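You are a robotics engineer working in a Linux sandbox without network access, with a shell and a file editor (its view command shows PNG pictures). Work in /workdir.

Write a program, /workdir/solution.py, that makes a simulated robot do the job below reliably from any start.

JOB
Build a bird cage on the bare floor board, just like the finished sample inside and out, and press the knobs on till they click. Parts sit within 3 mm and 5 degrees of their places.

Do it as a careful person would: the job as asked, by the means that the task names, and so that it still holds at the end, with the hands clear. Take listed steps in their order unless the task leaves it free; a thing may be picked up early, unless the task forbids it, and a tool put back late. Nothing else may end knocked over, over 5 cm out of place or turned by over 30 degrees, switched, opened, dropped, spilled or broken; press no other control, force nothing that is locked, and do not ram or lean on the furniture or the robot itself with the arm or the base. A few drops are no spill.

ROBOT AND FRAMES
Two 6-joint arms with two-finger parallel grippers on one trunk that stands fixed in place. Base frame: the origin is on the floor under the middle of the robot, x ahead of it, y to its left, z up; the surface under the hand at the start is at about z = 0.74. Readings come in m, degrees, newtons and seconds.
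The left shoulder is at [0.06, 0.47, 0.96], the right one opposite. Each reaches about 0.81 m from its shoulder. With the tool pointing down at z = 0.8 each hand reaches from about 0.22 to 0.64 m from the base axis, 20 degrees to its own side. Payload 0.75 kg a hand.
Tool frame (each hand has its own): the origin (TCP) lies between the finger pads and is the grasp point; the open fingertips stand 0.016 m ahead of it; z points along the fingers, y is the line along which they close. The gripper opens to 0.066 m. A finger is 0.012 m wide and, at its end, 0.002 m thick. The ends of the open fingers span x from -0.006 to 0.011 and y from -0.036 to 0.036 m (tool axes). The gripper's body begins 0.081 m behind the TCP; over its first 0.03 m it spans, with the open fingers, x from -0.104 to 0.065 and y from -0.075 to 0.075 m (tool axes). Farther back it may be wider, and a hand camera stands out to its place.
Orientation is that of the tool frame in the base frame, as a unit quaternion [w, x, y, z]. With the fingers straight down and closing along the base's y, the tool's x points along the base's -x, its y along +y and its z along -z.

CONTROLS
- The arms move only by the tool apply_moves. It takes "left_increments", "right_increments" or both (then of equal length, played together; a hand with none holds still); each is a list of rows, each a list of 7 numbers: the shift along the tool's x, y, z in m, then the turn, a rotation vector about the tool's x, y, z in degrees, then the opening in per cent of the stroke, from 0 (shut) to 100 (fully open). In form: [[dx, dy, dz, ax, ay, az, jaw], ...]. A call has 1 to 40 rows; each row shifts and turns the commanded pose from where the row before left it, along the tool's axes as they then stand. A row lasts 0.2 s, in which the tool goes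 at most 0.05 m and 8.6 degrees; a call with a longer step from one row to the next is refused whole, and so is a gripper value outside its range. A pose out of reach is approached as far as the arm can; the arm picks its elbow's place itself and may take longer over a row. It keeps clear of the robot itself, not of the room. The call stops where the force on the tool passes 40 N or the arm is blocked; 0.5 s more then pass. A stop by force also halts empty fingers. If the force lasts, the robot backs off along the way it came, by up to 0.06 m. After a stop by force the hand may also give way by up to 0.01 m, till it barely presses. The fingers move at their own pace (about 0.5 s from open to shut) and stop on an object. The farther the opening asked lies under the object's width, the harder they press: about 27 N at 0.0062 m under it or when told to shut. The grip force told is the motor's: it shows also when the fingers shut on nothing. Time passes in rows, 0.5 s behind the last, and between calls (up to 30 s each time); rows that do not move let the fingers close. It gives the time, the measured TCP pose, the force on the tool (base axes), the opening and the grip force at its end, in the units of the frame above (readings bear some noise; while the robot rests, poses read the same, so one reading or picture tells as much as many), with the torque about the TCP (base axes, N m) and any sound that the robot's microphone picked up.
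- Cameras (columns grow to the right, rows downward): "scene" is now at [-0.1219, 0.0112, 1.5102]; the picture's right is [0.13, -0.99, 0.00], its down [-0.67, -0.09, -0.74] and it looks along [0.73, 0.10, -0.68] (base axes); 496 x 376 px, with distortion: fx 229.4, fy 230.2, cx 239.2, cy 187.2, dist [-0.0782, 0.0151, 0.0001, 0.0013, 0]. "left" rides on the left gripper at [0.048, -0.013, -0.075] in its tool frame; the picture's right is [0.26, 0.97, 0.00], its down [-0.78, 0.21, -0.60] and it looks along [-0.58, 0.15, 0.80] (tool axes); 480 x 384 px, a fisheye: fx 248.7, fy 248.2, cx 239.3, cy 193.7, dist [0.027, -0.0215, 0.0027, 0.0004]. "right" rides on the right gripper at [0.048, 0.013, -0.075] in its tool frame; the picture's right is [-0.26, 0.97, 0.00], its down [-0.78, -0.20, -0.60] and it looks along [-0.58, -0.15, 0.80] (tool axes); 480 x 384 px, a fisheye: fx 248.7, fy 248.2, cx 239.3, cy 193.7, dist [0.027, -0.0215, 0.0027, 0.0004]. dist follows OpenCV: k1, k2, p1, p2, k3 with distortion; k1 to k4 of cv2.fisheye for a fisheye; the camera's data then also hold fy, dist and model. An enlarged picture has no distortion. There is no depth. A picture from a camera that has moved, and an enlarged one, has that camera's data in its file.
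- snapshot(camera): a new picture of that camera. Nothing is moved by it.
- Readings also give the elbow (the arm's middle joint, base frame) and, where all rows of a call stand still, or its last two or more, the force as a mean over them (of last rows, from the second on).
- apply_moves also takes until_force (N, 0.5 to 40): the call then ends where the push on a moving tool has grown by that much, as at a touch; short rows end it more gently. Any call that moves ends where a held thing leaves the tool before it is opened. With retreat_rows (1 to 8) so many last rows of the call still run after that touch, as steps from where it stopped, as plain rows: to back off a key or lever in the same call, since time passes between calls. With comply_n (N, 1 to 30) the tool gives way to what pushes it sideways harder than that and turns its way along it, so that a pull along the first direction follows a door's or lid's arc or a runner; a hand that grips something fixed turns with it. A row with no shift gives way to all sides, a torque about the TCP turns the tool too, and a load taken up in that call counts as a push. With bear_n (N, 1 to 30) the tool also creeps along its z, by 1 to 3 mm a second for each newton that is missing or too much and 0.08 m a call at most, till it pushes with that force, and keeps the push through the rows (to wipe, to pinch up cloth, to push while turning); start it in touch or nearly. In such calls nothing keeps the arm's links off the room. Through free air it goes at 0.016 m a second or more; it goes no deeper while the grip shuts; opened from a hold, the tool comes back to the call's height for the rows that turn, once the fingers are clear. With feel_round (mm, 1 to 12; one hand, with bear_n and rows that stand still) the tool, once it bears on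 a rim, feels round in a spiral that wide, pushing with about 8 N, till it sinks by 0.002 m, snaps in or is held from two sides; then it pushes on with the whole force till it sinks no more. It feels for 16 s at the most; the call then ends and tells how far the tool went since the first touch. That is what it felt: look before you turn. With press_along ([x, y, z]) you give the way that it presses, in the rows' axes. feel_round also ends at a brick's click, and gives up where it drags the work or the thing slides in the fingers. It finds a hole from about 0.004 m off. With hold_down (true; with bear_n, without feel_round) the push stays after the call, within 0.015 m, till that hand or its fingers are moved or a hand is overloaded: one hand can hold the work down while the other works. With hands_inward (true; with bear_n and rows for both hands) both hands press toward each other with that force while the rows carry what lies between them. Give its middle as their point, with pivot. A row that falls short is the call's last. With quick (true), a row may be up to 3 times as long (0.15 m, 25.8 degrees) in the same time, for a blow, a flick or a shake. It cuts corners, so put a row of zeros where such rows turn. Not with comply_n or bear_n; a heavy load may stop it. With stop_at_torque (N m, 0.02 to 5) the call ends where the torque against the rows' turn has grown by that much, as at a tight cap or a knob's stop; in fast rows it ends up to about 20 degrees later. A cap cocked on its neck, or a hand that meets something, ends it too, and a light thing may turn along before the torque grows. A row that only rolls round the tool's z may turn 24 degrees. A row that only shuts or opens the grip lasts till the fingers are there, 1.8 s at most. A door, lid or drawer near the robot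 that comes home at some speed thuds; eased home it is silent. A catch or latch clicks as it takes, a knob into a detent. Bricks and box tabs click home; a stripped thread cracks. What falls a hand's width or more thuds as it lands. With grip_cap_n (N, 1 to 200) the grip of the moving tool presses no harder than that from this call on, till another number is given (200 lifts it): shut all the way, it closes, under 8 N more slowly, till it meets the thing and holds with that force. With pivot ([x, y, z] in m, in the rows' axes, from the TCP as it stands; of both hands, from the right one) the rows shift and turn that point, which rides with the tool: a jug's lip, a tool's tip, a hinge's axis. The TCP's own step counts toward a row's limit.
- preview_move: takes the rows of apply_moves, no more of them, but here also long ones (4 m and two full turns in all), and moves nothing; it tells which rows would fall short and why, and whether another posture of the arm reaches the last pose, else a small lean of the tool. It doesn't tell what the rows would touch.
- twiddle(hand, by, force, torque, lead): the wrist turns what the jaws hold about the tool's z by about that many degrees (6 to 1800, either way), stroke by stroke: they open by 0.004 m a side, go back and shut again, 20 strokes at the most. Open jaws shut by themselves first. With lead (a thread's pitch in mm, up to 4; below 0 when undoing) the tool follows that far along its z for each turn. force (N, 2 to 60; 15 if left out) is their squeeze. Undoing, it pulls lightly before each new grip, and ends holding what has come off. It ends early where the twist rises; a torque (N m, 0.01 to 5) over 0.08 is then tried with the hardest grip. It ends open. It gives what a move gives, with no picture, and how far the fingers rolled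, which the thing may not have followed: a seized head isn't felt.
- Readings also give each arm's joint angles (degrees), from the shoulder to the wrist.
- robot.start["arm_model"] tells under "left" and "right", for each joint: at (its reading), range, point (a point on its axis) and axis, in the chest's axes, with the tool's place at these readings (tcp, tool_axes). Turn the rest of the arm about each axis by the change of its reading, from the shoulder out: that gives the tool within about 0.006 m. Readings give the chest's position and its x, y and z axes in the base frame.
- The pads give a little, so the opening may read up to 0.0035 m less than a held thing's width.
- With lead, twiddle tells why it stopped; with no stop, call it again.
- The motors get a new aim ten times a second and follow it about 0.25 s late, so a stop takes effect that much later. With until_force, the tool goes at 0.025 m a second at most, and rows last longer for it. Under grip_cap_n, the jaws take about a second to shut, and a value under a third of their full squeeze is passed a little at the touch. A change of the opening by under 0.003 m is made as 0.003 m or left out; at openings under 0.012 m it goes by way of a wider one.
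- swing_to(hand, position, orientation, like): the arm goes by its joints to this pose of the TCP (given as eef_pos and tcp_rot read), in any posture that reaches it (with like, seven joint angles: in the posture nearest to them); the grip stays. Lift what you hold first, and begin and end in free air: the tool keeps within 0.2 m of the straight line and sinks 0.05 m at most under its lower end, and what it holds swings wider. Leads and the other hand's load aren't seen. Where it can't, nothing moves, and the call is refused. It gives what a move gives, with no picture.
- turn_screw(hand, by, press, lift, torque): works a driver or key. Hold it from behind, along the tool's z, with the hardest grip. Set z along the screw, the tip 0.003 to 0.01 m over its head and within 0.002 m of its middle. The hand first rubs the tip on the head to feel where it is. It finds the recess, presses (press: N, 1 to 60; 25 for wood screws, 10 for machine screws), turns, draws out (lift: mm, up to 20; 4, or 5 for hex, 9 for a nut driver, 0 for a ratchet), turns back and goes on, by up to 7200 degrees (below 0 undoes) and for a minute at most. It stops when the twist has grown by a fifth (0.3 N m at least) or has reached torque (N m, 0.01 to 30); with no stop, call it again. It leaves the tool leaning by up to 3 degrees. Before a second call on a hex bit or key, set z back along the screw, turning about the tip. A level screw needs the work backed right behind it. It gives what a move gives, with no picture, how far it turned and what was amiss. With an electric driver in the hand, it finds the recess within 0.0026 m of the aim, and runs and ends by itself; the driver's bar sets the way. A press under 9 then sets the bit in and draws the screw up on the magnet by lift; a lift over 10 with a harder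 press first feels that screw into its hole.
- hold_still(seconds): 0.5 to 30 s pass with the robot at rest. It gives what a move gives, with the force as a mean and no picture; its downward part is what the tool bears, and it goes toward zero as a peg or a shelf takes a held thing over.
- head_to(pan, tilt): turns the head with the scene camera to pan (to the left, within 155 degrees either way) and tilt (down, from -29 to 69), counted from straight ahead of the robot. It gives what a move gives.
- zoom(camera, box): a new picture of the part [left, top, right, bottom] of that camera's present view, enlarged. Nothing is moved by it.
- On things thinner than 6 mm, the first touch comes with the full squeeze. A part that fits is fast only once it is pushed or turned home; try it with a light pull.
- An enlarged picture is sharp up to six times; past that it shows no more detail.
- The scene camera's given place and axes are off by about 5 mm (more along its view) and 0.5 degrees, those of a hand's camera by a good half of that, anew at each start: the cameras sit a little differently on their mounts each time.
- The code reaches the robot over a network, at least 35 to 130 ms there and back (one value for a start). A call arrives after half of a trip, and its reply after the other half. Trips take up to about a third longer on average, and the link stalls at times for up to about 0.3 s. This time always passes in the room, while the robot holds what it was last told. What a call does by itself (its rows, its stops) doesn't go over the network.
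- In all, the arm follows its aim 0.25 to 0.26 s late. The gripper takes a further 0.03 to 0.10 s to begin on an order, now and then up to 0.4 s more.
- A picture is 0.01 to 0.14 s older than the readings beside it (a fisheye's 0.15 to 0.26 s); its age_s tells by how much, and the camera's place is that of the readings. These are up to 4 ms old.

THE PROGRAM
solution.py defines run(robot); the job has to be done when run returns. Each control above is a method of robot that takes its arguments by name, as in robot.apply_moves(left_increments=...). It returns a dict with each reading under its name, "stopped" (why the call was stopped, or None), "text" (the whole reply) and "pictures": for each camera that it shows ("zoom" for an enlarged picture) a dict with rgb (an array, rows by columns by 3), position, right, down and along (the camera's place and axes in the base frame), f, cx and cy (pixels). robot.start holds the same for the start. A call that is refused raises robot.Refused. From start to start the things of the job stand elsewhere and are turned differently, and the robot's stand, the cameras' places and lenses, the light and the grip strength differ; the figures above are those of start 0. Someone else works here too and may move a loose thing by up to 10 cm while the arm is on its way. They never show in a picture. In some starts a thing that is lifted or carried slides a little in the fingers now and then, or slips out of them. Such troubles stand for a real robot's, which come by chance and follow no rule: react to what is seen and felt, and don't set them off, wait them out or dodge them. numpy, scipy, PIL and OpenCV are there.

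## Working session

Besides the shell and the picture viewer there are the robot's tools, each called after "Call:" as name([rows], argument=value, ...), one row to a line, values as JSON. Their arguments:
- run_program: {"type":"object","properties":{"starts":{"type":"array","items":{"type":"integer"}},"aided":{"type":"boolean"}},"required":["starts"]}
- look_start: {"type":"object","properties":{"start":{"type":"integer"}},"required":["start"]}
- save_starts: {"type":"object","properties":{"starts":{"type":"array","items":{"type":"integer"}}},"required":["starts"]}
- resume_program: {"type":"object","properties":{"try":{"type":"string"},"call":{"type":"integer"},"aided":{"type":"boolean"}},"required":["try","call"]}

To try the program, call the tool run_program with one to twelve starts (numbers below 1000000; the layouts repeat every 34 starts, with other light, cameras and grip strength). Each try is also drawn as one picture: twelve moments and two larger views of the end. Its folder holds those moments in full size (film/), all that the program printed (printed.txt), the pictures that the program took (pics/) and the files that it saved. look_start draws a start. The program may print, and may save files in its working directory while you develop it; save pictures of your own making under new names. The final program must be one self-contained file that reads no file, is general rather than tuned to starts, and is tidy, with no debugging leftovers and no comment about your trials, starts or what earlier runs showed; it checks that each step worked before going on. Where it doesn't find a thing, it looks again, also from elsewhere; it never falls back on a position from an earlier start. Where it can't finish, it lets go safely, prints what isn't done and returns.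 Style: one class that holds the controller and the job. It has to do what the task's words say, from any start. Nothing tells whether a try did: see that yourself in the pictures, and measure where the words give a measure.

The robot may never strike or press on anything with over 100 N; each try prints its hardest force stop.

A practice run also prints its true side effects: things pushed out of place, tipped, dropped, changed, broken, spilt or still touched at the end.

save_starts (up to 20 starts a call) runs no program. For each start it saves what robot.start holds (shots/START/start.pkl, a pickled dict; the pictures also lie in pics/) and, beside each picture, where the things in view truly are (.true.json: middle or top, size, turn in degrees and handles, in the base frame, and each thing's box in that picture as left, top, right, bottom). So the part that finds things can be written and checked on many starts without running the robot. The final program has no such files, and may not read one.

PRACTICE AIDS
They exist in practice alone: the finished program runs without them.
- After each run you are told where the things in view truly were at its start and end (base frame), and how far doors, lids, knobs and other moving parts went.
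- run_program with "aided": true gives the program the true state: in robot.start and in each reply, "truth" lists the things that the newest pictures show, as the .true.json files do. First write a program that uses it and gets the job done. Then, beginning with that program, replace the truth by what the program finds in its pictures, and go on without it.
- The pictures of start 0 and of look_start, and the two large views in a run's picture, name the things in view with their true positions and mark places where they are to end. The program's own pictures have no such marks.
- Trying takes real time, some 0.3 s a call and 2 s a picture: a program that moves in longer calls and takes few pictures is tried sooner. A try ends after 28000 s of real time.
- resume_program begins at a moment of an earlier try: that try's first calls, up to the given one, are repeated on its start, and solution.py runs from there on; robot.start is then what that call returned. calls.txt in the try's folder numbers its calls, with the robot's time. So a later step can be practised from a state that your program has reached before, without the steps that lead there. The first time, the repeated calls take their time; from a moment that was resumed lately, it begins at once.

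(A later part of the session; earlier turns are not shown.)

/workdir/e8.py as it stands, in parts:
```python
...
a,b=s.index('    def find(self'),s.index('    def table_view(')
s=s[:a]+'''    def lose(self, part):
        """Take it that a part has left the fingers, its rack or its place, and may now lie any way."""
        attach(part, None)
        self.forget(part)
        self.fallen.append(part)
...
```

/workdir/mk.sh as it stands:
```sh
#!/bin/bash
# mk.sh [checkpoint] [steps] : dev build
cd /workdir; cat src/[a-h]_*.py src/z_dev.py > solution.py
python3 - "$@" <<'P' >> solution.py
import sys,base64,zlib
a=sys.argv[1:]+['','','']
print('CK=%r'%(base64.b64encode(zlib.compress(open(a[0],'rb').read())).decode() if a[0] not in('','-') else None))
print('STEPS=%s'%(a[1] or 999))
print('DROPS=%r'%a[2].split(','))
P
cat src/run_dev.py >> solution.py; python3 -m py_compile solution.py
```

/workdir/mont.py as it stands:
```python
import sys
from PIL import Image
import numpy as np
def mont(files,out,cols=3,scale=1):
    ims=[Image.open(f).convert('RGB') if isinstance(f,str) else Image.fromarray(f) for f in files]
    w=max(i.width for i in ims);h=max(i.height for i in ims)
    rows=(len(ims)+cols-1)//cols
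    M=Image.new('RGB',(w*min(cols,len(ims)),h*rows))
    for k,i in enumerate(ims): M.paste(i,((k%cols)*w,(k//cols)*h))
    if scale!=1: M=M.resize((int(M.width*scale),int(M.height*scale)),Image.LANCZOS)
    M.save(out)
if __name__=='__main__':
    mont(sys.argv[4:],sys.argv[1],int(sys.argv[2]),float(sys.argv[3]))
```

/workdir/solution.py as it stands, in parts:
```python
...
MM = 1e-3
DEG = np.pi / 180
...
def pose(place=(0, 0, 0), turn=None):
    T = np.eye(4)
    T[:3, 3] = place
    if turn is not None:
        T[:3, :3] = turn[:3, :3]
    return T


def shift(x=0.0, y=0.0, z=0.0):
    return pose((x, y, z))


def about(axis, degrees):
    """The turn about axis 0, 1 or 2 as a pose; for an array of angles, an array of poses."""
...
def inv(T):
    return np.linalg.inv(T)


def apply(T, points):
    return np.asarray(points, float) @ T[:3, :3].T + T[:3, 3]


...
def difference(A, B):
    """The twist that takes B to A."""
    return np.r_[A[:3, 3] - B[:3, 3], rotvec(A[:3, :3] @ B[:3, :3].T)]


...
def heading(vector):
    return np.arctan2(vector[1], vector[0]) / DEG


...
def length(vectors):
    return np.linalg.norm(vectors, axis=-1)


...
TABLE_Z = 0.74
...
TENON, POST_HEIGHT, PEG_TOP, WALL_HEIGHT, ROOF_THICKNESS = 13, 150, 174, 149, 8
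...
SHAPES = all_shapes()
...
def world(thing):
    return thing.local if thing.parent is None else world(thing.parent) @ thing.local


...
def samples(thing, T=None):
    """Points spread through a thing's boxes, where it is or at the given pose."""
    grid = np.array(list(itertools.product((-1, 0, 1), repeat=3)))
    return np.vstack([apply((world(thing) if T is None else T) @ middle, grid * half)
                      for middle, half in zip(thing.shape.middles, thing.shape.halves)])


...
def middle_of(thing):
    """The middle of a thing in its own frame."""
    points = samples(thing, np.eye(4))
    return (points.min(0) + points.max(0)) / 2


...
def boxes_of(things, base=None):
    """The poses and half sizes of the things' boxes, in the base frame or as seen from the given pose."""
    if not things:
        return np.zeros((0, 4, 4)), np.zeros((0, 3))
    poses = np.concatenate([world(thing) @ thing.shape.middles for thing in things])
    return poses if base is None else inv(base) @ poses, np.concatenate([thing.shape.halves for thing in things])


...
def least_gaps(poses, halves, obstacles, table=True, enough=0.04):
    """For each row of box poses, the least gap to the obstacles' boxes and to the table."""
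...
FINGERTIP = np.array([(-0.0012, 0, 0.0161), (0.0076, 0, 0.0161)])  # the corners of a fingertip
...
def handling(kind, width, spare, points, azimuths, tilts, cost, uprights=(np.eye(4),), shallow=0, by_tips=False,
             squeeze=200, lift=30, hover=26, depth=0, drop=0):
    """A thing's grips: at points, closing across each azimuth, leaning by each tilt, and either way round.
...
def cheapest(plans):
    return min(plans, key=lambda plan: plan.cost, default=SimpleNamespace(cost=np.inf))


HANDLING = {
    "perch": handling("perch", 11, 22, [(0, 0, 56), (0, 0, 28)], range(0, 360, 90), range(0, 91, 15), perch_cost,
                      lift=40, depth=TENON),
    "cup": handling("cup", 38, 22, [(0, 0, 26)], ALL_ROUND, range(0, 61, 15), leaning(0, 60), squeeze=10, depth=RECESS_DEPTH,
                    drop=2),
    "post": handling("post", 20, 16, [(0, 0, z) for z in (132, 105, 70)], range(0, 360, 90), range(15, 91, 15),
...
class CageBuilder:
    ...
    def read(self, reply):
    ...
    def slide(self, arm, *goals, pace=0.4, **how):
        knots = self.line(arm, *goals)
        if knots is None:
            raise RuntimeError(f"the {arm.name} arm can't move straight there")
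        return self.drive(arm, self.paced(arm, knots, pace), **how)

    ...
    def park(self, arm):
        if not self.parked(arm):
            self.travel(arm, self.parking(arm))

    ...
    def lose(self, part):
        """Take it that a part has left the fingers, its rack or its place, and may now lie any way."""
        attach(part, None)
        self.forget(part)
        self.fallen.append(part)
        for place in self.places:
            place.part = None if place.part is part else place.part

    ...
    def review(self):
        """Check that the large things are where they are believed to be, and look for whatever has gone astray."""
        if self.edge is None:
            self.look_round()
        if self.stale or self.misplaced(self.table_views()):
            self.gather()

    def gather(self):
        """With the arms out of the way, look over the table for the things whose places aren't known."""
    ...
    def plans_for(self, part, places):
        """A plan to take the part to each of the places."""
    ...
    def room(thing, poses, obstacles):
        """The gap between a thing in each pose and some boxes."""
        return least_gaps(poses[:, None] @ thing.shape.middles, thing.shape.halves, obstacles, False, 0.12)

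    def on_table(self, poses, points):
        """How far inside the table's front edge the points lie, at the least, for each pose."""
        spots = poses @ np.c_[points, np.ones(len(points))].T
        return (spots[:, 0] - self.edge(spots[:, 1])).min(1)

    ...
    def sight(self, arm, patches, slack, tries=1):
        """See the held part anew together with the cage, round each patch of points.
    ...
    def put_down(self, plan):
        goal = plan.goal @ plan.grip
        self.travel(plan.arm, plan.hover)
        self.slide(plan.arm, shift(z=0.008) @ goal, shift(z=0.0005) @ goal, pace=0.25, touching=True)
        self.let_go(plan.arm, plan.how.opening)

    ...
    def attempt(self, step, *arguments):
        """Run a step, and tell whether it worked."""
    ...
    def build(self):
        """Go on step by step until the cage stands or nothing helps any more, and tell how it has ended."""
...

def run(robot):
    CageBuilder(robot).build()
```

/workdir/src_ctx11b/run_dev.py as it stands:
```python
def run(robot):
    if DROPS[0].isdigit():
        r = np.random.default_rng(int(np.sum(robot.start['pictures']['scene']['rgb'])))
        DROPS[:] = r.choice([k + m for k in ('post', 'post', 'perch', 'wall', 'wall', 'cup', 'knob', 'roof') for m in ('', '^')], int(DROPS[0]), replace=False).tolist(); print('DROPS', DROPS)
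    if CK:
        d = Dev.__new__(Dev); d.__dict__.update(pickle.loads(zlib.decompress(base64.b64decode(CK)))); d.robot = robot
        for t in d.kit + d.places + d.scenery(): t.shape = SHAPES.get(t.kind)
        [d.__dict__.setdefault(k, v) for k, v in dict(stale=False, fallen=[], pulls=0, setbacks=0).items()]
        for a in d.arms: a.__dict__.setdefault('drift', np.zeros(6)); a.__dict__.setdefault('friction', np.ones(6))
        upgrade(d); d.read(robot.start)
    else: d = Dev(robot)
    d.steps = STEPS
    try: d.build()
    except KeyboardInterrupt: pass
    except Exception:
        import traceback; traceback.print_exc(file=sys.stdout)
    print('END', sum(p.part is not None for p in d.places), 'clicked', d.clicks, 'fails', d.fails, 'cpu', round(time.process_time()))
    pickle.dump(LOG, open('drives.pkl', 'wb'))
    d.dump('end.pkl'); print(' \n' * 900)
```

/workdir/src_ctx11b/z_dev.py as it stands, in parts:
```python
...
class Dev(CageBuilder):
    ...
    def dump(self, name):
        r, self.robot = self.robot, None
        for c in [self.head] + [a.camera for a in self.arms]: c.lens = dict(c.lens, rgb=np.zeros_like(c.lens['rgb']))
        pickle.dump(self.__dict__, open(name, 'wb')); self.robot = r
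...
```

```bash
cd /workdir && for f in $(grep -l "wall.* has slipped out\|DROP.*wall" runs/0[2-4]*/printed.txt); do echo "#### $f"; grep "^==.*\(fallen\|pass\|DROP\).*wall\|wall.*slipped out\|missed the.*wall\|^END\|^The cage\|^Not done" $f | sed 's/ of the wall rack//; s/\/wallR//' | cut -c1-110 | head -14; done 2>/dev/null | tail -210
```

```text
#### runs/024_start59/printed.txt
the short wall 1 has slipped out of the fingers
== @407 [116] fallen short wall 1 not found
== @586 [159] fallen short wall 1 not found
== @604 [167] fallen short wall 1 [515.16 431.66 822.48] up [-0.   -0.05 -1.  ]
== @613 [170] fallen door wall 3 [537.65 398.74 822.37] up [-0.    0.05  1.  ]
END 8 clicked 0 fails 4 cpu 154
#### runs/024_start60/printed.txt
== @694 t=1047 pass long wall 4 left cost 2.9 tilt 90 to [ 475.63    8.98 1070.79]
the long wall 4 has slipped out of the fingers
== @713 [167] fallen long wall 4 [714.29 147.73 754.62] up [-0.01  0.99  0.13]
== @719 t=1084 pass long wall 4 left cost 5.5 tilt 38 to [ 335.36  -19.98 1087.1 ]
the fingers missed the long wall 4
== @739 t=1106 pass long wall 4 left cost 4.7 tilt 38 to [ 456.79   72.04 1122.13]
== @767 t=1153 pass long wall 4 left cost 2.4 tilt 12 to [ 286.63  100.4  1101.28]
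The cage is built.
END 15 clicked 4 fails 7 cpu 251
#### runs/024_start66/printed.txt
== @497 t=698 pass short wall 2 left cost 2.4 tilt 75 to [410.97 150.41 956.56]
the short wall 2 has slipped out of the fingers
== @519 [133] fallen short wall 2 [683.35 708.45 783.92] up [ 1.    0.01 -0.09]
== @525 t=750 pass short wall 2 left cost 4.7 tilt 88 to [ 362.43  -54.19 1072.02]
== @540 [142] fallen short wall 2 [439.93 253.15 766.53] up [ 0.15  0.97 -0.2 ]
== @546 t=785 pass short wall 2 left cost 2.6 tilt 9 to [ 360.73   23.1  1002.54]
The cage is built.
END 15 clicked 4 fails 3 cpu 207
#### runs/025_start43/printed.txt
== DROP short wall 2 at [550.91 291.44 928.09]
== @356 [81] fallen short wall 2 [440.81 255.1  757.  ] up [-0.21  0.98  0.  ]
== @362 t=585 pass short wall 2 left cost 9.7 tilt 12 to [526.3  -11.53 994.49]
the fingers missed the short wall 2
== @379 t=604 pass short wall 2 left cost 9.5 tilt 12 to [ 392.32   -7.31 1069.81]
the fingers missed the short wall 2
== @397 t=625 pass short wall 2 left cost 9.7 tilt 12 to [ 366.43  142.74 1090.59]
== @409 [100] fallen short wall 2 [438.67 240.14 758.44] up [ 0.2   0.98 -0.02]
== @415 t=648 pass short wall 2 left cost 9.9 tilt 12 to [356.58 125.85 963.79]
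the fingers missed the short wall 2
== @434 [107] fallen short wall 2 [444.78 223.13 760.04] up [-0.21 -0.98 -0.05]
== @440 t=688 pass short wall 2 left cost 10.6 tilt 17 to [ 375.21   20.32 1069.22]
the fingers missed the short wall 2
== @459 t=709 pass short wall 2 left cost 10.5 tilt 17 to [ 477.61   73.65 1151.52]
#### runs/025_start45/printed.txt
== DROP short wall 2 at [450.53 395.07 857.18]
== @421 [102] fallen short wall 2 [450.42 395.25 822.5 ] up [-0.  0.  1.]
the long wall 4 has slipped out of the fingers
== @584 [140] fallen long wall 4 [409.22 489.5  764.67] up [ 0.11 -0.98 -0.14]
== @590 t=888 pass long wall 4 left cost 10.4 tilt 24 to [ 390.16  -25.32 1073.79]
the fingers missed the long wall 4
== @610 t=907 pass long wall 4 left cost 10.4 tilt 24 to [ 350.69 -100.21 1083.3 ]
the fingers missed the long wall 4
== @627 t=923 pass long wall 4 left cost 10.8 tilt 10 to [ 459.84   -5.73 1111.57]
the fingers missed the long wall 4
== @644 t=943 pass long wall 4 left cost 10.7 tilt 10 to [ 419.34  100.46 1111.38]
the fingers missed the long wall 4
== @661 t=960 pass long wall 4 left cost 10.5 tilt 10 to [ 399.27  145.31 1024.19]
the fingers missed the long wall 4
#### runs/025_start54/printed.txt
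== DROP short wall 2 at [ 281.17  -36.69 1028.77]
== @385 [109] fallen short wall 2 [ 324.66 -242.6   815.93] up [0.11 0.56 0.82]
== @408 [118] fallen short wall 2 not found
== @550 t=873 pass long wall 4 left cost 3.6 tilt 40 to [482.56  20.58 995.74]
== @651 [181] fallen short wall 2 not found
== @656 [182] fallen short wall 2 not found
== @661 [183] fallen short wall 2 not found
== @672 [186] fallen short wall 2 not found
== @684 [189] fallen short wall 2 not found
== @694 [191] fallen short wall 2 [ 509.82 -421.7   745.24] up [ 0. -1. -0.]
== @717 [199] fallen short wall 2 [704.72 668.59 811.08] up [ 0.97  0.   -0.24]
== @724 t=1151 pass short wall 2 left cost 14.1 tilt 80 to [ 400.72  -91.32 1124.15]
== @739 [208] fallen short wall 2 not found
== @755 [215] fallen short wall 2 not found
#### runs/025_start59/printed.txt
Not done: a perch isn't in its place; a post isn't in its place; a post isn't in its place; a post isn't in it
END 2 clicked 0 fails 13 cpu 102
#### runs/025_start63/printed.txt
== DROP short wall 2 at [561.16 291.71 857.82]
== @339 [124] fallen short wall 2 [559.75 291.49 823.17] up [-0.   -0.06  1.  ]
== @469 t=711 pass short wall 1 left cost 3.1 tilt 10 to [487.37 -48.53 982.2 ]
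The cage is built.
END 15 clicked 4 fails 3 cpu 211
#### runs/025_start67/printed.txt
== DROP short wall 2 at [459.97 294.62 943.72]
== @378 [83] fallen short wall 2 [457.23 323.36 840.75] up [-0.38  0.   -0.92]
== @397 [91] fallen short wall 2 [457.8  324.05 840.15] up [-0.38 -0.    0.92]
The cage is built.
END 15 clicked 4 fails 4 cpu 169
#### runs/025_start68/printed.txt
== DROP short wall 2 at [ 457.24  281.06 1024.24]
== @372 [100] fallen short wall 2 [599.26 182.37 742.24] up [-0.    1.    0.01]
== @385 [107] fallen short wall 2 [599.34 182.21 742.16] up [ 0.   -1.    0.01]
== @398 [114] fallen short wall 2 [598.8  182.32 742.77] up [-0.   -1.    0.01]
== @404 t=623 pass short wall 2 left cost 13.8 tilt 0 to [337.39  95.82 956.34]
The cage is built.
END 15 clicked 4 fails 4 cpu 195
#### runs/025_start71/printed.txt
== DROP short wall 2 at [ 278.24  138.4  1081.31]
== @379 [119] fallen short wall 2 not found
== @490 [153] fallen short wall 2 not found
== @493 [154] fallen door wall 3 [375.67  -4.38 794.07] up [ 0.01 -0.9   0.45]
== @742 [367] fallen short wall 2 [411.67  44.08 807.36] up [ 0.1   0.03 -0.99]
== @751 t=1190 pass short wall 2 right cost 12.0 tilt 77 to [ 399.36  -78.25 1032.82]
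the fingers missed the short wall 2
== @770 t=1222 pass short wall 2 right cost 11.9 tilt 77 to [ 477.23  -19.58 1133.94]
the fingers missed the short wall 2
== @787 t=1250 pass short wall 2 right cost 12.7 tilt 77 to [ 434.51  -21.01 1083.84]
the fingers missed the short wall 2
== @805 t=1280 pass short wall 2 right cost 12.1 tilt 77 to [ 533.08 -152.04 1088.32]
the fingers missed the short wall 2
== @823 t=1310 pass short wall 2 right cost 12.8 tilt 77 to [ 412.94 -153.95 1096.86]
#### runs/026_start104/printed.txt
the short wall 2 has slipped out of the fingers
== @679 [176] fallen short wall 2 [647.38 336.11 813.53] up [0.02 0.75 0.66]
== @703 [186] fallen short wall 2 not found
== @766 [212] fallen short wall 2 not found
== @811 t=1345 pass long wall 4 left cost 3.5 tilt 50 to [452.51  23.94 992.62]
== @826 [237] fallen short wall 2 [658.94 274.57 825.39] up [ 0.05 -0.06  1.  ]
== @829 [238] fallen long wall 4 [667.49 233.89 825.81] up [ 0.   -0.05  1.  ]
== @842 [245] fallen short wall 2 [524.44 255.   823.26] up [-0.    0.08  1.  ]
The cage is built.
END 15 clicked 4 fails 15 cpu 354
#### runs/028_start131/printed.txt
== @733 t=959 pass short wall 2 left cost 2.8 tilt 20 to [ 397.36   79.93 1007.26]
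the long wall 4 has slipped out of the fingers
== @2431 [643] fallen long wall 4 [393.48 297.51 764.66] up [ 0.2   0.98 -0.08]
== @2437 t=2478 pass long wall 4 left cost 10.8 tilt 15 to [ 411.41  -52.92 1123.62]
the fingers missed the long wall 4
Not done: a long wall isn't in its place; a roof isn't in its place; a knob isn't in its place; a knob isn't i
END 9 clicked 0 fails 13 cpu 639
#### runs/043_start74/printed.txt
== DROP short wall 1 at [436.18 300.72 993.69]
== @392 [215] fallen short wall 1 [430.98 253.59 754.53] up [-0.17  0.99  0.03]
== @398 t=678 pass short wall 1 left cost 9.4 tilt 10 to [ 336.61   17.52 1030.31]
== @594 [285] fallen door wall 3 [557.34 374.79 822.5 ] up [-0. -0.  1.]
The cage is built.
END 15 clicked 4 fails 5 cpu 337
#### runs/043_start75/printed.txt
== DROP short wall 2 at [430.16 394.34 870.04]
== @388 [167] fallen short wall 2 [394.8  393.91 832.69] up [0.   0.49 0.87]
== @394 t=652 pass short wall 2 left cost 12.5 tilt 16 to [ 297.2  -167.12  902.77]
== @712 [271] fallen short wall 1 [358.16 394.33 822.5 ] up [ 0. -0.  1.]
The cage is built.
END 15 clicked 4 fails 5 cpu 279
#### runs/043_start76/printed.txt
== DROP short wall 2 at [ 386.56  236.03 1040.64]
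== @325 [158] fallen short wall 2 not found
== @411 [191] fallen short wall 1 [327.6  265.71 822.5 ] up [0. 0. 1.]
== @420 [194] fallen short wall 2 not found
the fingers missed the short wall 1
the fingers missed the short wall 1
the fingers missed the short wall 1
the fingers missed the short wall 1
== @657 [375] fallen short wall 2 not found
== @796 [489] fallen short wall 1 [569.13 514.44 741.91] up [ 0.   -1.   -0.01]
== @799 [490] fallen short wall 2 [405.83 528.3  754.47] up [-0.1  -0.99  0.08]
== @834 [511] fallen short wall 1 [568.75 513.9  742.38] up [ 0.    1.   -0.01]
== @847 [519] fallen short wall 1 [568.88 514.22 742.21] up [ 0.   -1.    0.01]
== @860 [528] fallen short wall 1 [569.35 514.32 741.93] up [-0.    1.    0.01]
#### runs/043_start80/printed.txt
== DROP short wall 1 at [488.01 309.23 868.38]
== @364 [187] fallen short wall 1 [418.22 299.37 759.75] up [ 0.   -0.98 -0.22]
== @370 t=641 pass short wall 1 left cost 9.7 tilt 13 to [ 405.6    42.09 1015.22]
== @628 t=967 pass long wall 4 left cost 3.7 tilt 50 to [450.98 -83.54 936.8 ]
The cage is built.
END 15 clicked 4 fails 2 cpu 315
#### runs/043_start81/printed.txt
== DROP short wall 2 at [462.45 392.12 867.37]
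== @387 [171] fallen short wall 2 [494.89 368.54 832.86] up [ 0.   -0.52  0.85]
== @393 t=659 pass short wall 2 left cost 10.3 tilt 28 to [ 391.62   40.36 1015.11]
== @601 [244] fallen door wall 3 [528.41 348.69 822.27] up [0.   0.08 1.  ]
The cage is built.
END 15 clicked 4 fails 4 cpu 295
#### runs/046_start86/printed.txt
the door wall 3 has slipped out of the fingers
== @572 [248] fallen door wall 3 [507.02 376.15 829.67] up [-0.08  0.    1.  ]
The cage is built.
END 15 clicked 4 fails 3 cpu 271
#### runs/047_start204/printed.txt
the long wall 4 has slipped out of the fingers
the fingers missed the long wall 4
the fingers missed the long wall 4
the fingers missed the long wall 4
the fingers missed the long wall 4
the fingers missed the long wall 4
Not done: a short wall isn't in its place; a long wall isn't in its place; a roof isn't in its place; a knob i
#### runs/047_start96/printed.txt
the door wall 3 has slipped out of the fingers
The cage is built.
```

```bash
cd /workdir && for s in 82 83 84 85 87 88 89 90 91 92 93; do echo "# $s $(grep '^==.*wall' runs/046_start$s/printed.txt | sed 's/\/wallR//; s/ to .*//' | tail -2 | tr '\n' '|')"; done; ls runs/046_start82/ck*; cat src/a_geom.py | sed -n 1,113p
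```

```text
# 82 == @713 t=1134 fit short wall 1 right cost 0.1 tilt 11|== @768 t=1192 fit short wall 1 right cost 0.1 tilt 10|
# 83 == @502 t=729 fit short wall 2 left cost 1.0 tilt 50|== @575 t=827 fit door wall 3 left cost 1.5 tilt 50|
# 84 == @552 t=774 pull wallR left cost 0.0 tilt 15 width 16|== @575 t=803 fit long wall 4 left cost 0.9 tilt 30|
# 85 == @464 t=703 fit door wall 3 left cost 1.0 tilt 40|== @524 t=787 fit short wall 1 left cost 1.0 tilt 50|
# 87 == @472 t=690 fit short wall 1 left cost 1.2 tilt 50|== @546 t=780 fit long wall 4 left cost 2.1 tilt 60|
# 88 == @603 t=949 pass long wall 4 left cost 3.2 tilt 40|== @630 t=997 fit long wall 4 right cost 0.2 tilt 9|
# 89 == @514 t=776 fit long wall 4 left cost 0.7 tilt 30|== @588 t=881 fit short wall 2 left cost 2.0 tilt 70|
# 90 == @514 t=799 fit door wall 3 left cost 1.2 tilt 50|== @592 t=888 fit long wall 4 left cost 2.6 tilt 40|
# 91 == @542 t=814 fit short wall 1 left cost 1.2 tilt 50|== @604 t=900 fit door wall 3 left cost 1.6 tilt 60|
# 92 == @478 t=706 fit long wall 4 left cost 1.3 tilt 50|== @539 t=818 fit short wall 2 left cost 1.5 tilt 60|
# 93 == @545 t=850 fit short wall 1 left cost 0.7 tilt 30|== @628 t=957 fit long wall 4 left cost 0.8 tilt 40|
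runs/046_start82/ck004.pkl
runs/046_start82/ck027.pkl
runs/046_start82/ck039.pkl
runs/046_start82/ck056.pkl
runs/046_start82/ck071.pkl
runs/046_start82/ck088.pkl
runs/046_start82/ck1026.pkl
runs/046_start82/ck103.pkl
runs/046_start82/ck133.pkl
runs/046_start82/ck171.pkl
runs/046_start82/ck209.pkl
runs/046_start82/ck243.pkl
runs/046_start82/ck279.pkl
runs/046_start82/ck318.pkl
runs/046_start82/ck395.pkl
runs/046_start82/ck467.pkl
runs/046_start82/ck550.pkl
runs/046_start82/ck574.pkl
runs/046_start82/ck598.pkl
runs/046_start82/ck639.pkl
runs/046_start82/ck665.pkl
runs/046_start82/ck674.pkl
runs/046_start82/ck689.pkl
runs/046_start82/ck704.pkl
runs/046_start82/ck759.pkl
runs/046_start82/ck821.pkl
runs/046_start82/ck858.pkl
runs/046_start82/ck891.pkl
runs/046_start82/ck905.pkl
runs/046_start82/ck935.pkl
runs/046_start82/ck949.pkl
runs/046_start82/ck978.pkl
runs/046_start82/ck993.pkl
"""Builds the bird cage with both arms.

Every part, joint and camera is a frame with an uncertain pose. The parts' edges are fitted to the pictures, which
finds the parts and calibrates arms and cameras in one filter. Grips and paths are planned against those frames.
"""
import itertools
from contextlib import contextmanager
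from types import SimpleNamespace

import cv2
import numpy as np
from scipy import ndimage
from scipy.optimize import linear_sum_assignment
from scipy.sparse.csgraph import dijkstra
from scipy.spatial import ConvexHull
from scipy.spatial.transform import Rotation

MM = 1e-3
DEG = np.pi / 180
UP = np.array([0.0, 0.0, 1.0])
CUBE = np.array(list(itertools.product((-1, 1), repeat=3)))


# ---------------------------------------------------------------- geometry

def rot(vector):
    return cv2.Rodrigues(np.asarray(vector, float))[0]


def rotvec(matrix):
    return Rotation.from_matrix(matrix[..., :3, :3]).as_rotvec()


def pose(place=(0, 0, 0), turn=None):
    T = np.eye(4)
    T[:3, 3] = place
    if turn is not None:
        T[:3, :3] = turn[:3, :3]
    return T


def shift(x=0.0, y=0.0, z=0.0):
    return pose((x, y, z))


def about(axis, degrees):
    """The turn about axis 0, 1 or 2 as a pose; for an array of angles, an array of poses."""
    angle = np.asarray(degrees) * DEG
    T = np.tile(np.eye(4), angle.shape + (1, 1))
    i, j = (axis + 1) % 3, (axis + 2) % 3
    T[..., i, i] = T[..., j, j] = np.cos(angle)
    T[..., j, i] = np.sin(angle)
    T[..., i, j] = -np.sin(angle)
    return T


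def flat(x, y, z, yaw):
    return shift(x, y, z) @ about(2, yaw)


def inv(T):
    return np.linalg.inv(T)


def apply(T, points):
    return np.asarray(points, float) @ T[:3, :3].T + T[:3, 3]


def nudged(T, twist):
    """T shifted, and turned about its own origin, along the axes it is given in."""
    return pose(T[:3, 3] + twist[:3], rot(twist[3:]) @ T[:3, :3])


def difference(A, B):
    """The twist that takes B to A."""
    return np.r_[A[:3, 3] - B[:3, 3], rotvec(A[:3, :3] @ B[:3, :3].T)]


def between(A, B, part):
    return nudged(A, part * difference(B, A))


def heading(vector):
    return np.arctan2(vector[1], vector[0]) / DEG


def wrap(angle, period=360.0):
    return (angle + period / 2) % period - period / 2


def length(vectors):
    return np.linalg.norm(vectors, axis=-1)


def unit(vectors):
    return vectors / (length(vectors)[..., None] + 1e-12)


def box_gaps(A, a, B, b):
    """How far boxes, given by poses and half sizes, lie apart, pair by pair; negative where they overlap."""
    R = A[:, :3, :3].transpose(0, 2, 1) @ B[:, :3, :3]
    t = np.einsum("nji,nj->ni", A[:, :3, :3], B[:, :3, 3] - A[:, :3, 3])
    size = np.abs(R)
    first = np.abs(t) - a - np.einsum("nij,nj->ni", size, b)
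    second = np.abs(np.einsum("ni,nij->nj", t, R)) - b - np.einsum("ni,nij->nj", a, size)
    one, two = [1, 2, 0], [2, 0, 1]
    crossed = (np.abs(t[:, two, None] * R[:, one] - t[:, one, None] * R[:, two])
               - a[:, one, None] * size[:, two] - a[:, two, None] * size[:, one]
               - b[:, None, one] * size[:, :, two] - b[:, None, two] * size[:, :, one])
    crossed = np.where(size < 0.9999, crossed / np.sqrt(np.maximum(1 - R * R, 1e-6)), -1.0)
    return np.max([first.max(1), second.max(1), crossed.max((1, 2))], axis=0)
```

```bash
cd /workdir && cp -r src src_ctx12 && cat > drill.py <<'E'

def rim_handling(kind, lean, spare=10):
    half = SHAPES[kind].halves[0, 0] / MM
    sites = [((s * (half - 6), 0, z), (-s, 0, 0)) for s in (1, -1) for z in (30, 75, 120)]
    sites += [((x * half, 0, z), (0, 0, s)) for s, z in ((1, 6.5), (-1, WALL_HEIGHT - 6.5)) for x in (-0.55, 0, 0.55)]
    ups = [pose(np.multiply(p, MM)) @ about(0, face) @ about(2, heading(apply(about(0, -face), inward)) - 90) @ about(0, lean) @ shift(z=-1.6 * MM)
           for p, inward in sites for face in (90, -90)]
    return handling(kind, 12, spare, [(0, 0, 0)], (0, 180), range(0, 46, 15), lambda point, azimuth, tilt: (tilt / 30) ** 2, ups, by_tips=True)

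def drill(d, count, leans):
    rng = np.random.default_rng(SEED)
    wall = next(p for p in d.parts if 'wall' in p.kind and p.parent is not d.board)
    rack = wall.rack; home = world(rack).copy()
    places = [p for p in d.places if p.kind == wall.kind and not p.part]
    def beneath(tools):
        pts = (tools @ pose(FINGERTIP.mean(0)))
        return least_gaps(pts[:, None], np.zeros((1, 3)), boxes_of([t for t in d.things if t is not wall]))
    def lay(arm, how):
        mid = middle_of(wall)
        goals = []
        for _ in range(500):
            at = home[:3, 3] * (1, 1, 0) + (rng.normal(0, .06), rng.normal(0, .06), TABLE_Z + rng.uniform(.045, .075))
            goals.append(pose(at) @ about(2, rng.uniform(0, 360)) @ about(0, rng.choice((90, -90)) + rng.normal(0, 15)) @ about(2, rng.normal(0, 15)) @ pose(-mid))
        goals = np.array(goals)
        others = boxes_of([t for t in d.things if t is not wall]); tall = boxes_of([t for t in d.things if t is not wall and t is not rack and t.kind != 'knob'])
        ok = (d.room(wall, goals, others) > .004) & (d.room(wall, goals, tall) > .03) & (d.on_table(goals, samples(wall, np.eye(4))) > .03) & np.array([samples(wall, T)[:, 2].min() > TABLE_Z + .004 for T in goals])
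        goals = goals[ok]
        plan = d.plan(wall, how, d.offers(wall, how), goals, .03, rng.uniform(0, 4, len(goals)))
        if not np.isfinite(plan.cost): print('== no lay plan', len(goals)); raise RuntimeError('no lay')
        d.put_down(plan); d.lose(wall); d.park(arm)
    def first():
        plan = cheapest(d.plans_for(wall, places)); d.take(plan); lay(plan.arm, plan.how)
    def once():
        for arm in d.arms:
            if arm.held: return lay(arm, HANDLING[wall.kind])
        d.review()
        if wall not in d.things: d.gather(); raise RuntimeError('not found')
        if abs(world(wall)[2, 1]) < .7: return first()
        lean = rng.choice(leans); how = rim_handling(wall.kind, lean)
        offers = d.offers(wall, how)
        arm, grips, cost, take = min(offers, key=lambda o: o[2].min())
        gap = beneath(world(wall) @ grips)
        k = (cost + rng.uniform(0, 4, len(cost)) + PREFER * gap / .005).argmin()
        plan = SimpleNamespace(cost=cost[k], arm=arm, part=wall, how=how, grip=grips[k], start=world(wall).copy(), take=take[k])
        tip = apply(grips[k], FINGERTIP.mean(0)) / MM
        tilt = np.arccos(abs(world(wall)[2, 1])) / DEG
        what = f"== TRY @{d.calls} lean {lean} {'stile' if 13 < tip[2] < 136 else 'rail '} tip {tip[[0, 2]].round()} gap {gap[k] / MM:.0f} (least {gap.min() / MM:.0f}) walltilt {tilt:.0f} cost {cost[k]:.1f} slant {np.arccos(abs(grips[k][1, 2])) / DEG:.0f}"
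        try:
            d.take(plan)
        except RuntimeError as e:
            print(what, f'FAIL jaws {arm.width / MM:.1f}', e); raise
        w = arm.width
        try:
            d.slide(arm, shift(z=.1) @ world(arm.tool), pace=.5)
            d.sight(arm, [samples(wall)], 1, 5)
            sag = difference(inv(wall.local), plan.grip)
            print(what, f'OK jaws {w / MM:.1f} {arm.width / MM:.1f} sag {length(sag[3:]) / DEG:.0f}')
        except RuntimeError as e:
            print(what, f'LOST jaws {w / MM:.1f} {arm.width / MM:.1f}', e); raise
        lay(arm, how)
    for _ in range(count):
        d.setbacks = 0
        if not d.attempt(once):
            for arm in d.arms:
                d.attempt(d.withdraw, arm)
                if not arm.held: d.attempt(d.park, arm)
    d.dump(f'ck{d.calls:03d}.pkl')
E
cat > mkd.sh <<'E'
#!/bin/bash
# mkd.sh checkpoint count leans prefer seed
./mk.sh $1 999
python3 - "$@" <<'P'
import sys
s=open('solution.py').read(); a=sys.argv
s=s.replace('def run(robot):', f'SEED={a[5]}\nPREFER={a[4]}\n'+open('drill.py').read()+'\ndef run(robot):').replace('try: d.build()', f'try: drill(d, {a[2]}, [{a[3]}])')
open('solution.py','w').write(s)
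P
python3 -m py_compile solution.py
E
chmod +x mkd.sh; ls runs/046_start89/ck5* runs/046_start93/ck6* runs/046_start91/ck[56]*; ./mkd.sh runs/046_start89/ck579.pkl 20 0,12,24 0 1
```

```text
runs/046_start89/ck504.pkl
runs/046_start89/ck578.pkl
runs/046_start91/ck532.pkl
runs/046_start91/ck594.pkl
runs/046_start91/ck672.pkl
runs/046_start93/ck617.pkl
runs/046_start93/ck695.pkl
Traceback (most recent call last):
  File "<stdin>", line 3, in <module>
FileNotFoundError: [Errno 2] No such file or directory: 'runs/046_start89/ck579.pkl'
```

```bash
cd /workdir && ./mkd.sh runs/046_start89/ck578.pkl 20 0,12,24 0 1 && tail -3 solution.py
```

```text
    print('END', sum(p.part is not None for p in d.places), 'clicked', d.clicks, 'fails', d.fails, 'cpu', round(time.process_time()))
    pickle.dump(LOG, open('drives.pkl', 'wb'))
    d.dump('end.pkl'); print(' \n' * 900)
```

Call:
resume_program(try="046_start89", call=578)

```text
start 89: the program ran to its end; ended at 1472 s after 375 calls; force stops 0; side effects: none; picture: runs/048_start89/film.png
truly, at the start (base frame, m): cage floor board middle [0.495, 0.043, 0.75], turned 162.0 degrees; cage post middle [0.329, -0.293, 0.84], turned -74.0 degrees; cage post middle [0.342, -0.341, 0.84], turned -74.0 degrees; cage post middle [0.356, -0.389, 0.84], turned -74.0 degrees; cage post middle [0.369, -0.438, 0.84], turned -74.0 degrees; short cage wall middle [0.378, 0.328, 0.822], turned -90.0 degrees; short cage wall middle [0.448, 0.328, 0.822], turned -90.0 degrees; cage door wall middle [0.518, 0.328, 0.822], turned -90.0 degrees; long cage wall middle [0.588, 0.327, 0.822], turned -90.0 degrees; bird perch middle [0.315, -0.245, 0.788], turned -74.0 degrees; seed cup middle [0.442, -0.145,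 0.756], turned -105.0 degrees; cage roof middle [0.58, -0.386, 0.76], turned -129.0 degrees; corner knob middle [0.301, 0.005, 0.75], turned 134.0 degrees; corner knob middle [0.291, 0.104, 0.75], turned -175.0 degrees; corner knob middle [0.288, -0.045, 0.75], turned 30.0 degrees; corner knob middle [0.52, -0.136, 0.75], turned 107.0 degrees
truly, at the end (base frame, m): cage floor board middle [0.394, 0.061, 0.75], turned 166.0 degrees; cage post middle [0.513, 0.092, 0.84], turned 78.0 degrees; cage post middle [0.303, 0.143, 0.84], turned 77.0 degrees; cage post middle [0.271, 0.012, 0.84], turned 167.0 degrees; cage post middle [0.481, -0.04, 0.84], turned 77.0 degrees; short cage wall middle [0.287, 0.078, 0.834], turned -104.0 degrees; short cage wall middle [0.501, 0.231, 0.762], turned -92.0 degrees; cage door wall middle [0.408, 0.118, 0.834], turned -14.0 degrees; long cage wall middle [0.375, -0.014, 0.834], turned -14.0 degrees; bird perch middle [0.435, 0.042, 0.788], turned 166.0 degrees; seed cup middle [0.342, 0.065, 0.762], turned -74.0 degrees; cage roof middle [0.58, -0.386, 0.76], turned -129.0 degrees; corner knob middle [0.484, -0.243, 0.75], turned -20.0 degrees; corner knob middle [0.334, 0.505, 0.75], turned -53.0 degrees; corner knob middle [0.349, -0.145, 0.75], turned -137.0 degrees; corner knob middle [0.52, -0.136, 0.75], turned 107.0 degrees
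88 242 754] 0.6s
  [g@943] short wall 2/wallR scene+left 0.61@[488 243 757] 0.59@[490 240 754] 0.58@[483 243 761] 0.5s
  [519@943] best_of left+scene short wall 2/wallR n=8 worth 225.90 at [483.95 242.65 761.64] -92 0.6s
== @943 [519] fallen short wall 2/wallR [483.95 242.65 761.64] up [-0.3   0.95  0.02]
  [520@947] match scene+left ok short wall 2/wallR:0.85/686 all 0.84 strain 0.7 moved [ 0.09 -0.25 -0.18] [-0.12 -0.08 -0.17] 0.1s
   jaws @950 0 -> 0.0
== TRY @943 lean 24 stile tip [-55.  79.] gap 7 (least 6) walltilt 17 cost 0.0 slant 24 FAIL jaws 0.0 the fingers missed the short wall 2 of the wall rack
the fingers missed the short wall 2 of the wall rack
END 9 clicked 0 fails 0 cpu 87
```

```bash
cd /workdir && grep "^==\|^the\|^no \|^there\|^END" runs/048_start89/printed.txt | grep -v "^the fingers missed" | sed 's/ of the wall rack//; s/short wall 2.wallR//' | cut -c1-170
```

```text
== @601 [390] fallen  [582.77 302.29 768.6 ] up [-0.29 -0.96  0.01]
== TRY @601 lean 12 stile tip [-56.  26.] gap 40 (least 6) walltilt 17 cost 0.9 slant 19 OK jaws 10.6 10.6 sag 12
== @628 [402] fallen  [464.72 369.31 773.23] up [-0. -1. -0.]
== TRY @628 lean 24 rail  tip [  4. 142.] gap 33 (least 8) walltilt 0 cost 0.4 slant 28 LOST jaws 13.1 13.1 the short wall 2 isn't seen in the fingers
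the short wall 2 isn't seen in the fingers
== @654 [424] fallen  [503.59 385.35 772.65] up [-0.06 -0.93  0.35]
== TRY @654 lean 12 stile tip [-56. 124.] gap 40 (least 4) walltilt 21 cost 0.7 slant 19 OK jaws 10.6 10.6 sag 11
== @682 [436] fallen  [607.43 318.61 768.79] up [ 0.17 -0.96  0.24]
== TRY @682 lean 12 rail  tip [ -4. 142.] gap 14 (least 6) walltilt 17 cost 0.5 slant 19 OK jaws 12.8 12.8 sag 11
== @706 [449] fallen  [418.2  361.15 773.38] up [ 0.   -1.    0.01]
== TRY @706 lean 24 stile tip [-55.  34.] gap 31 (least 8) walltilt 0 cost 0.1 slant 24 LOST jaws 10.6 10.6 the short wall 2 isn't seen in the fingers
the short wall 2 isn't seen in the fingers
== @730 [470] fallen  [363.37 331.6  772.17] up [-0.04  1.   -0.01]
== TRY @730 lean 0 stile tip [56. 79.] gap 28 (least 3) walltilt 3 cost 0.0 slant 0 FAIL jaws 0.0 the fingers missed the short wall 2
== @751 [472] fallen  [364.49 322.72 771.73] up [-0.03 -1.    0.02]
== TRY @751 lean 0 stile tip [-56.  79.] gap 24 (least 3) walltilt 2 cost 0.2 slant 0 FAIL jaws 22.7 the fingers don't get round the short wall 2
the fingers don't get round the short wall 2
== TRY @765 lean 0 stile tip [56. 26.] gap 28 (least 2) walltilt 2 cost 0.0 slant 0 FAIL jaws 0.0 the fingers missed the short wall 2
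== TRY @778 lean 24 stile tip [-55.  79.] gap 24 (least 7) walltilt 2 cost 0.1 slant 24 FAIL jaws 22.1 the short wall 2 isn't where it was
the short wall 2 isn't where it was
== @790 [476] fallen  [348.52 321.39 771.11] up [-0.25 -0.97  0.03]
== TRY @790 lean 12 stile tip [-56.  34.] gap 13 (least 8) walltilt 15 cost 0.4 slant 19 FAIL jaws 0.0 the fingers missed the short wall 2
== @810 [478] fallen  [354.17 324.6  771.58] up [-0.04  1.   -0.01]
== TRY @810 lean 12 rail  tip [4. 7.] gap 19 (least 11) walltilt 2 cost 0.6 slant 12 FAIL jaws 0.0 the fingers missed the short wall 2
== @830 [480] fallen  [358.89 309.92 772.2 ] up [-0.03 -1.   -0.01]
== TRY @830 lean 24 stile tip [-56.  34.] gap 17 (least 1) walltilt 2 cost 0.7 slant 28 OK jaws 11.8 11.8 sag 3
== @858 [492] fallen  [465.61 296.67 773.39] up [0.   1.   0.01]
== TRY @858 lean 24 rail  tip [ -4. 142.] gap 26 (least 11) walltilt 0 cost 1.2 slant 28 OK jaws 13.8 13.8 sag 3
== @882 [503] fallen  [422.17 349.82 774.29] up [-0.    1.    0.01]
== TRY @882 lean 0 stile tip [56. 71.] gap 24 (least 2) walltilt 0 cost 0.1 slant 0 FAIL jaws 22.1 the fingers don't get round the short wall 2
the fingers don't get round the short wall 2
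== TRY @896 lean 12 stile tip [-56.  34.] gap 27 (least 2) walltilt 0 cost 0.3 slant 19 OK jaws 10.9 10.9 sag 25
== @920 [517] fallen  [441.8  236.06 760.95] up [0.28 0.96 0.01]
== TRY @920 lean 0 rail  tip [-4.  7.] gap 19 (least 5) walltilt 16 cost 0.4 slant 15 LOST jaws 12.8 0.0 the short wall 2 has slipped out of the fingers
the short wall 2 has slipped out of the fingers
== @943 [519] fallen  [483.95 242.65 761.64] up [-0.3   0.95  0.02]
== TRY @943 lean 24 stile tip [-55.  79.] gap 7 (least 6) walltilt 17 cost 0.0 slant 24 FAIL jaws 0.0 the fingers missed the short wall 2
END 9 clicked 0 fails 0 cpu 87
```

```bash
cd /workdir && grep -n "TRY @628" -B14 runs/048_start89/printed.txt | cut -c1-220; grep -n "TRY @706" -B22 runs/048_start89/printed.txt | cut -c1-220 | head -12; ls runs/048_start89/pics | sed -n 1,5p
```

```text
51-  [409@639] match scene+left BAD short wall 2/wallR:0.17/598 all 0.17 strain 3.1 moved [0. 0. 0.] [0. 0. 0.] 0.1s
52-  [410@639] match scene+left BAD short wall 2/wallR:0.15/601 board:0.10/107 perch 1/postR:0.65/20 all 0.31 strain 2.3 moved [0. 0. 0.] [0. 0. 0.] 0.2s
53-  [411@639] match scene+left BAD short wall 2/wallR:0.08/586 all 0.08 strain 1.4 moved [0. 0. 0.] [0. 0. 0.] 0.1s
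54-  [412@639] match scene+left BAD short wall 2/wallR:0.07/590 board:0.10/111 perch 1/postR:0.56/24 all 0.27 strain 1.2 moved [0. 0. 0.] [0. 0. 0.] 0.2s
55-  [413@639] match scene+left BAD short wall 2/wallR:0.39/582 all 0.38 strain 2.3 moved [0. 0. 0.] [0. 0. 0.] 0.1s
56-  [414@639] match scene+left BAD short wall 2/wallR:0.36/591 board:0.37/32 perch 1/postR:0.25/13 all 0.44 strain 2.2 moved [0. 0. 0.] [0. 0. 0.] 0.3s
57-  [415@639] match scene+left BAD short wall 2/wallR:0.24/596 all 0.24 strain 3.4 moved [0. 0. 0.] [0. 0. 0.] 0.1s
58-  [416@639] match scene+left BAD short wall 2/wallR:0.21/587 board:0.20/53 perch 1/postR:0.35/17 all 0.33 strain 2.8 moved [0. 0. 0.] [0. 0. 0.] 0.2s
59-  [417@639] match scene+left BAD short wall 2/wallR:0.30/590 all 0.30 strain 3.1 moved [0. 0. 0.] [0. 0. 0.] 0.1s
60-  [418@639] match scene+left BAD short wall 2/wallR:0.16/672 board:0.09/79 perch 1/postR:0.60/22 all 0.30 strain 1.2 moved [0. 0. 0.] [0. 0. 0.] 0.2s
61-  [419@639] match scene+left BAD short wall 2/wallR:0.05/721 all 0.05 strain 0.4 moved [0. 0. 0.] [0. 0. 0.] 0.1s
62-  [420@639] match scene+left BAD short wall 2/wallR:0.08/496 board:0.13/35 perch 1/postR:0.54/25 all 0.31 strain 0.9 moved [0. 0. 0.] [0. 0. 0.] 0.2s
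63-  [421@639] match scene+left BAD short wall 2/wallR:0.17/671 all 0.17 strain 2.1 moved [0. 0. 0.] [0. 0. 0.] 0.1s
64-  [422@639] match scene+left BAD short wall 2/wallR:0.20/669 board:0.10/80 perch 1/postR:0.65/20 all 0.32 strain 2.3 moved [0. 0. 0.] [0. 0. 0.] 0.3s
65:== TRY @628 lean 24 rail  tip [  4. 142.] gap 33 (least 8) walltilt 0 cost 0.4 slant 28 LOST jaws 13.1 13.1 the short wall 2 of the wall rack isn't seen in the fingers
131-== @706 [449] fallen short wall 2/wallR [418.2  361.15 773.38] up [ 0.   -1.    0.01]
132-  [450@710] match scene+left ok short wall 2/wallR:0.86/586 all 0.85 strain 1.0 moved [-0.33 -0.    0.1 ] [0.31 0.1  0.31] 0.1s
133-   jaws @713 0 -> 10.6
134-  [451@717] match scene+left BAD short wall 2/wallR:0.12/611 board:0.00/0 perch 1/postR:0.00/0 all 0.12 strain 1.1 moved [0. 0. 0.] [0. 0. 0.] 0.1s
135-  [452@717] match scene+left BAD short wall 2/wallR:0.12/589 all 0.12 strain 1.2 moved [0. 0. 0.] [0. 0. 0.] 0.1s
136-  [453@717] match scene+left BAD short wall 2/wallR:0.12/589 board:0.00/0 perch 1/postR:0.00/0 all 0.12 strain 1.2 moved [0. 0. 0.] [0. 0. 0.] 0.1s
137-  [454@717] match scene+left BAD short wall 2/wallR:0.10/612 all 0.10 strain 0.7 moved [0. 0. 0.] [0. 0. 0.] 0.1s
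138-  [455@717] match scene+left BAD short wall 2/wallR:0.10/612 board:0.00/0 perch 1/postR:0.00/0 all 0.10 strain 0.7 moved [0. 0. 0.] [0. 0. 0.] 0.1s
139-  [456@717] match scene+left BAD short wall 2/wallR:0.15/606 all 0.15 strain 1.3 moved [0. 0. 0.] [0. 0. 0.] 0.1s
140-  [457@717] match scene+left BAD short wall 2/wallR:0.15/606 board:0.00/0 perch 1/postR:0.00/0 all 0.15 strain 1.3 moved [0. 0. 0.] [0. 0. 0.] 0.1s
141-  [458@717] match scene+left BAD short wall 2/wallR:0.12/607 all 0.12 strain 1.5 moved [0. 0. 0.] [0. 0. 0.] 0.1s
142-  [459@717] match scene+left BAD short wall 2/wallR:0.12/607 board:0.00/0 perch 1/postR:0.00/0 all 0.12 strain 1.5 moved [0. 0. 0.] [0. 0. 0.] 0.1s
625_zoom.json
625_zoom.png
626_zoom.json
626_zoom.png
627_zoom.json
```

```bash
cd /workdir && python3 mont.py m.png 2 0.5 runs/048_start89/v403.jpg runs/048_start89/v404.jpg runs/048_start89/v450.jpg runs/048_start89/v451.jpg runs/048_start89/v481.jpg runs/048_start89/v482.jpg
```

```text
(no output)
```

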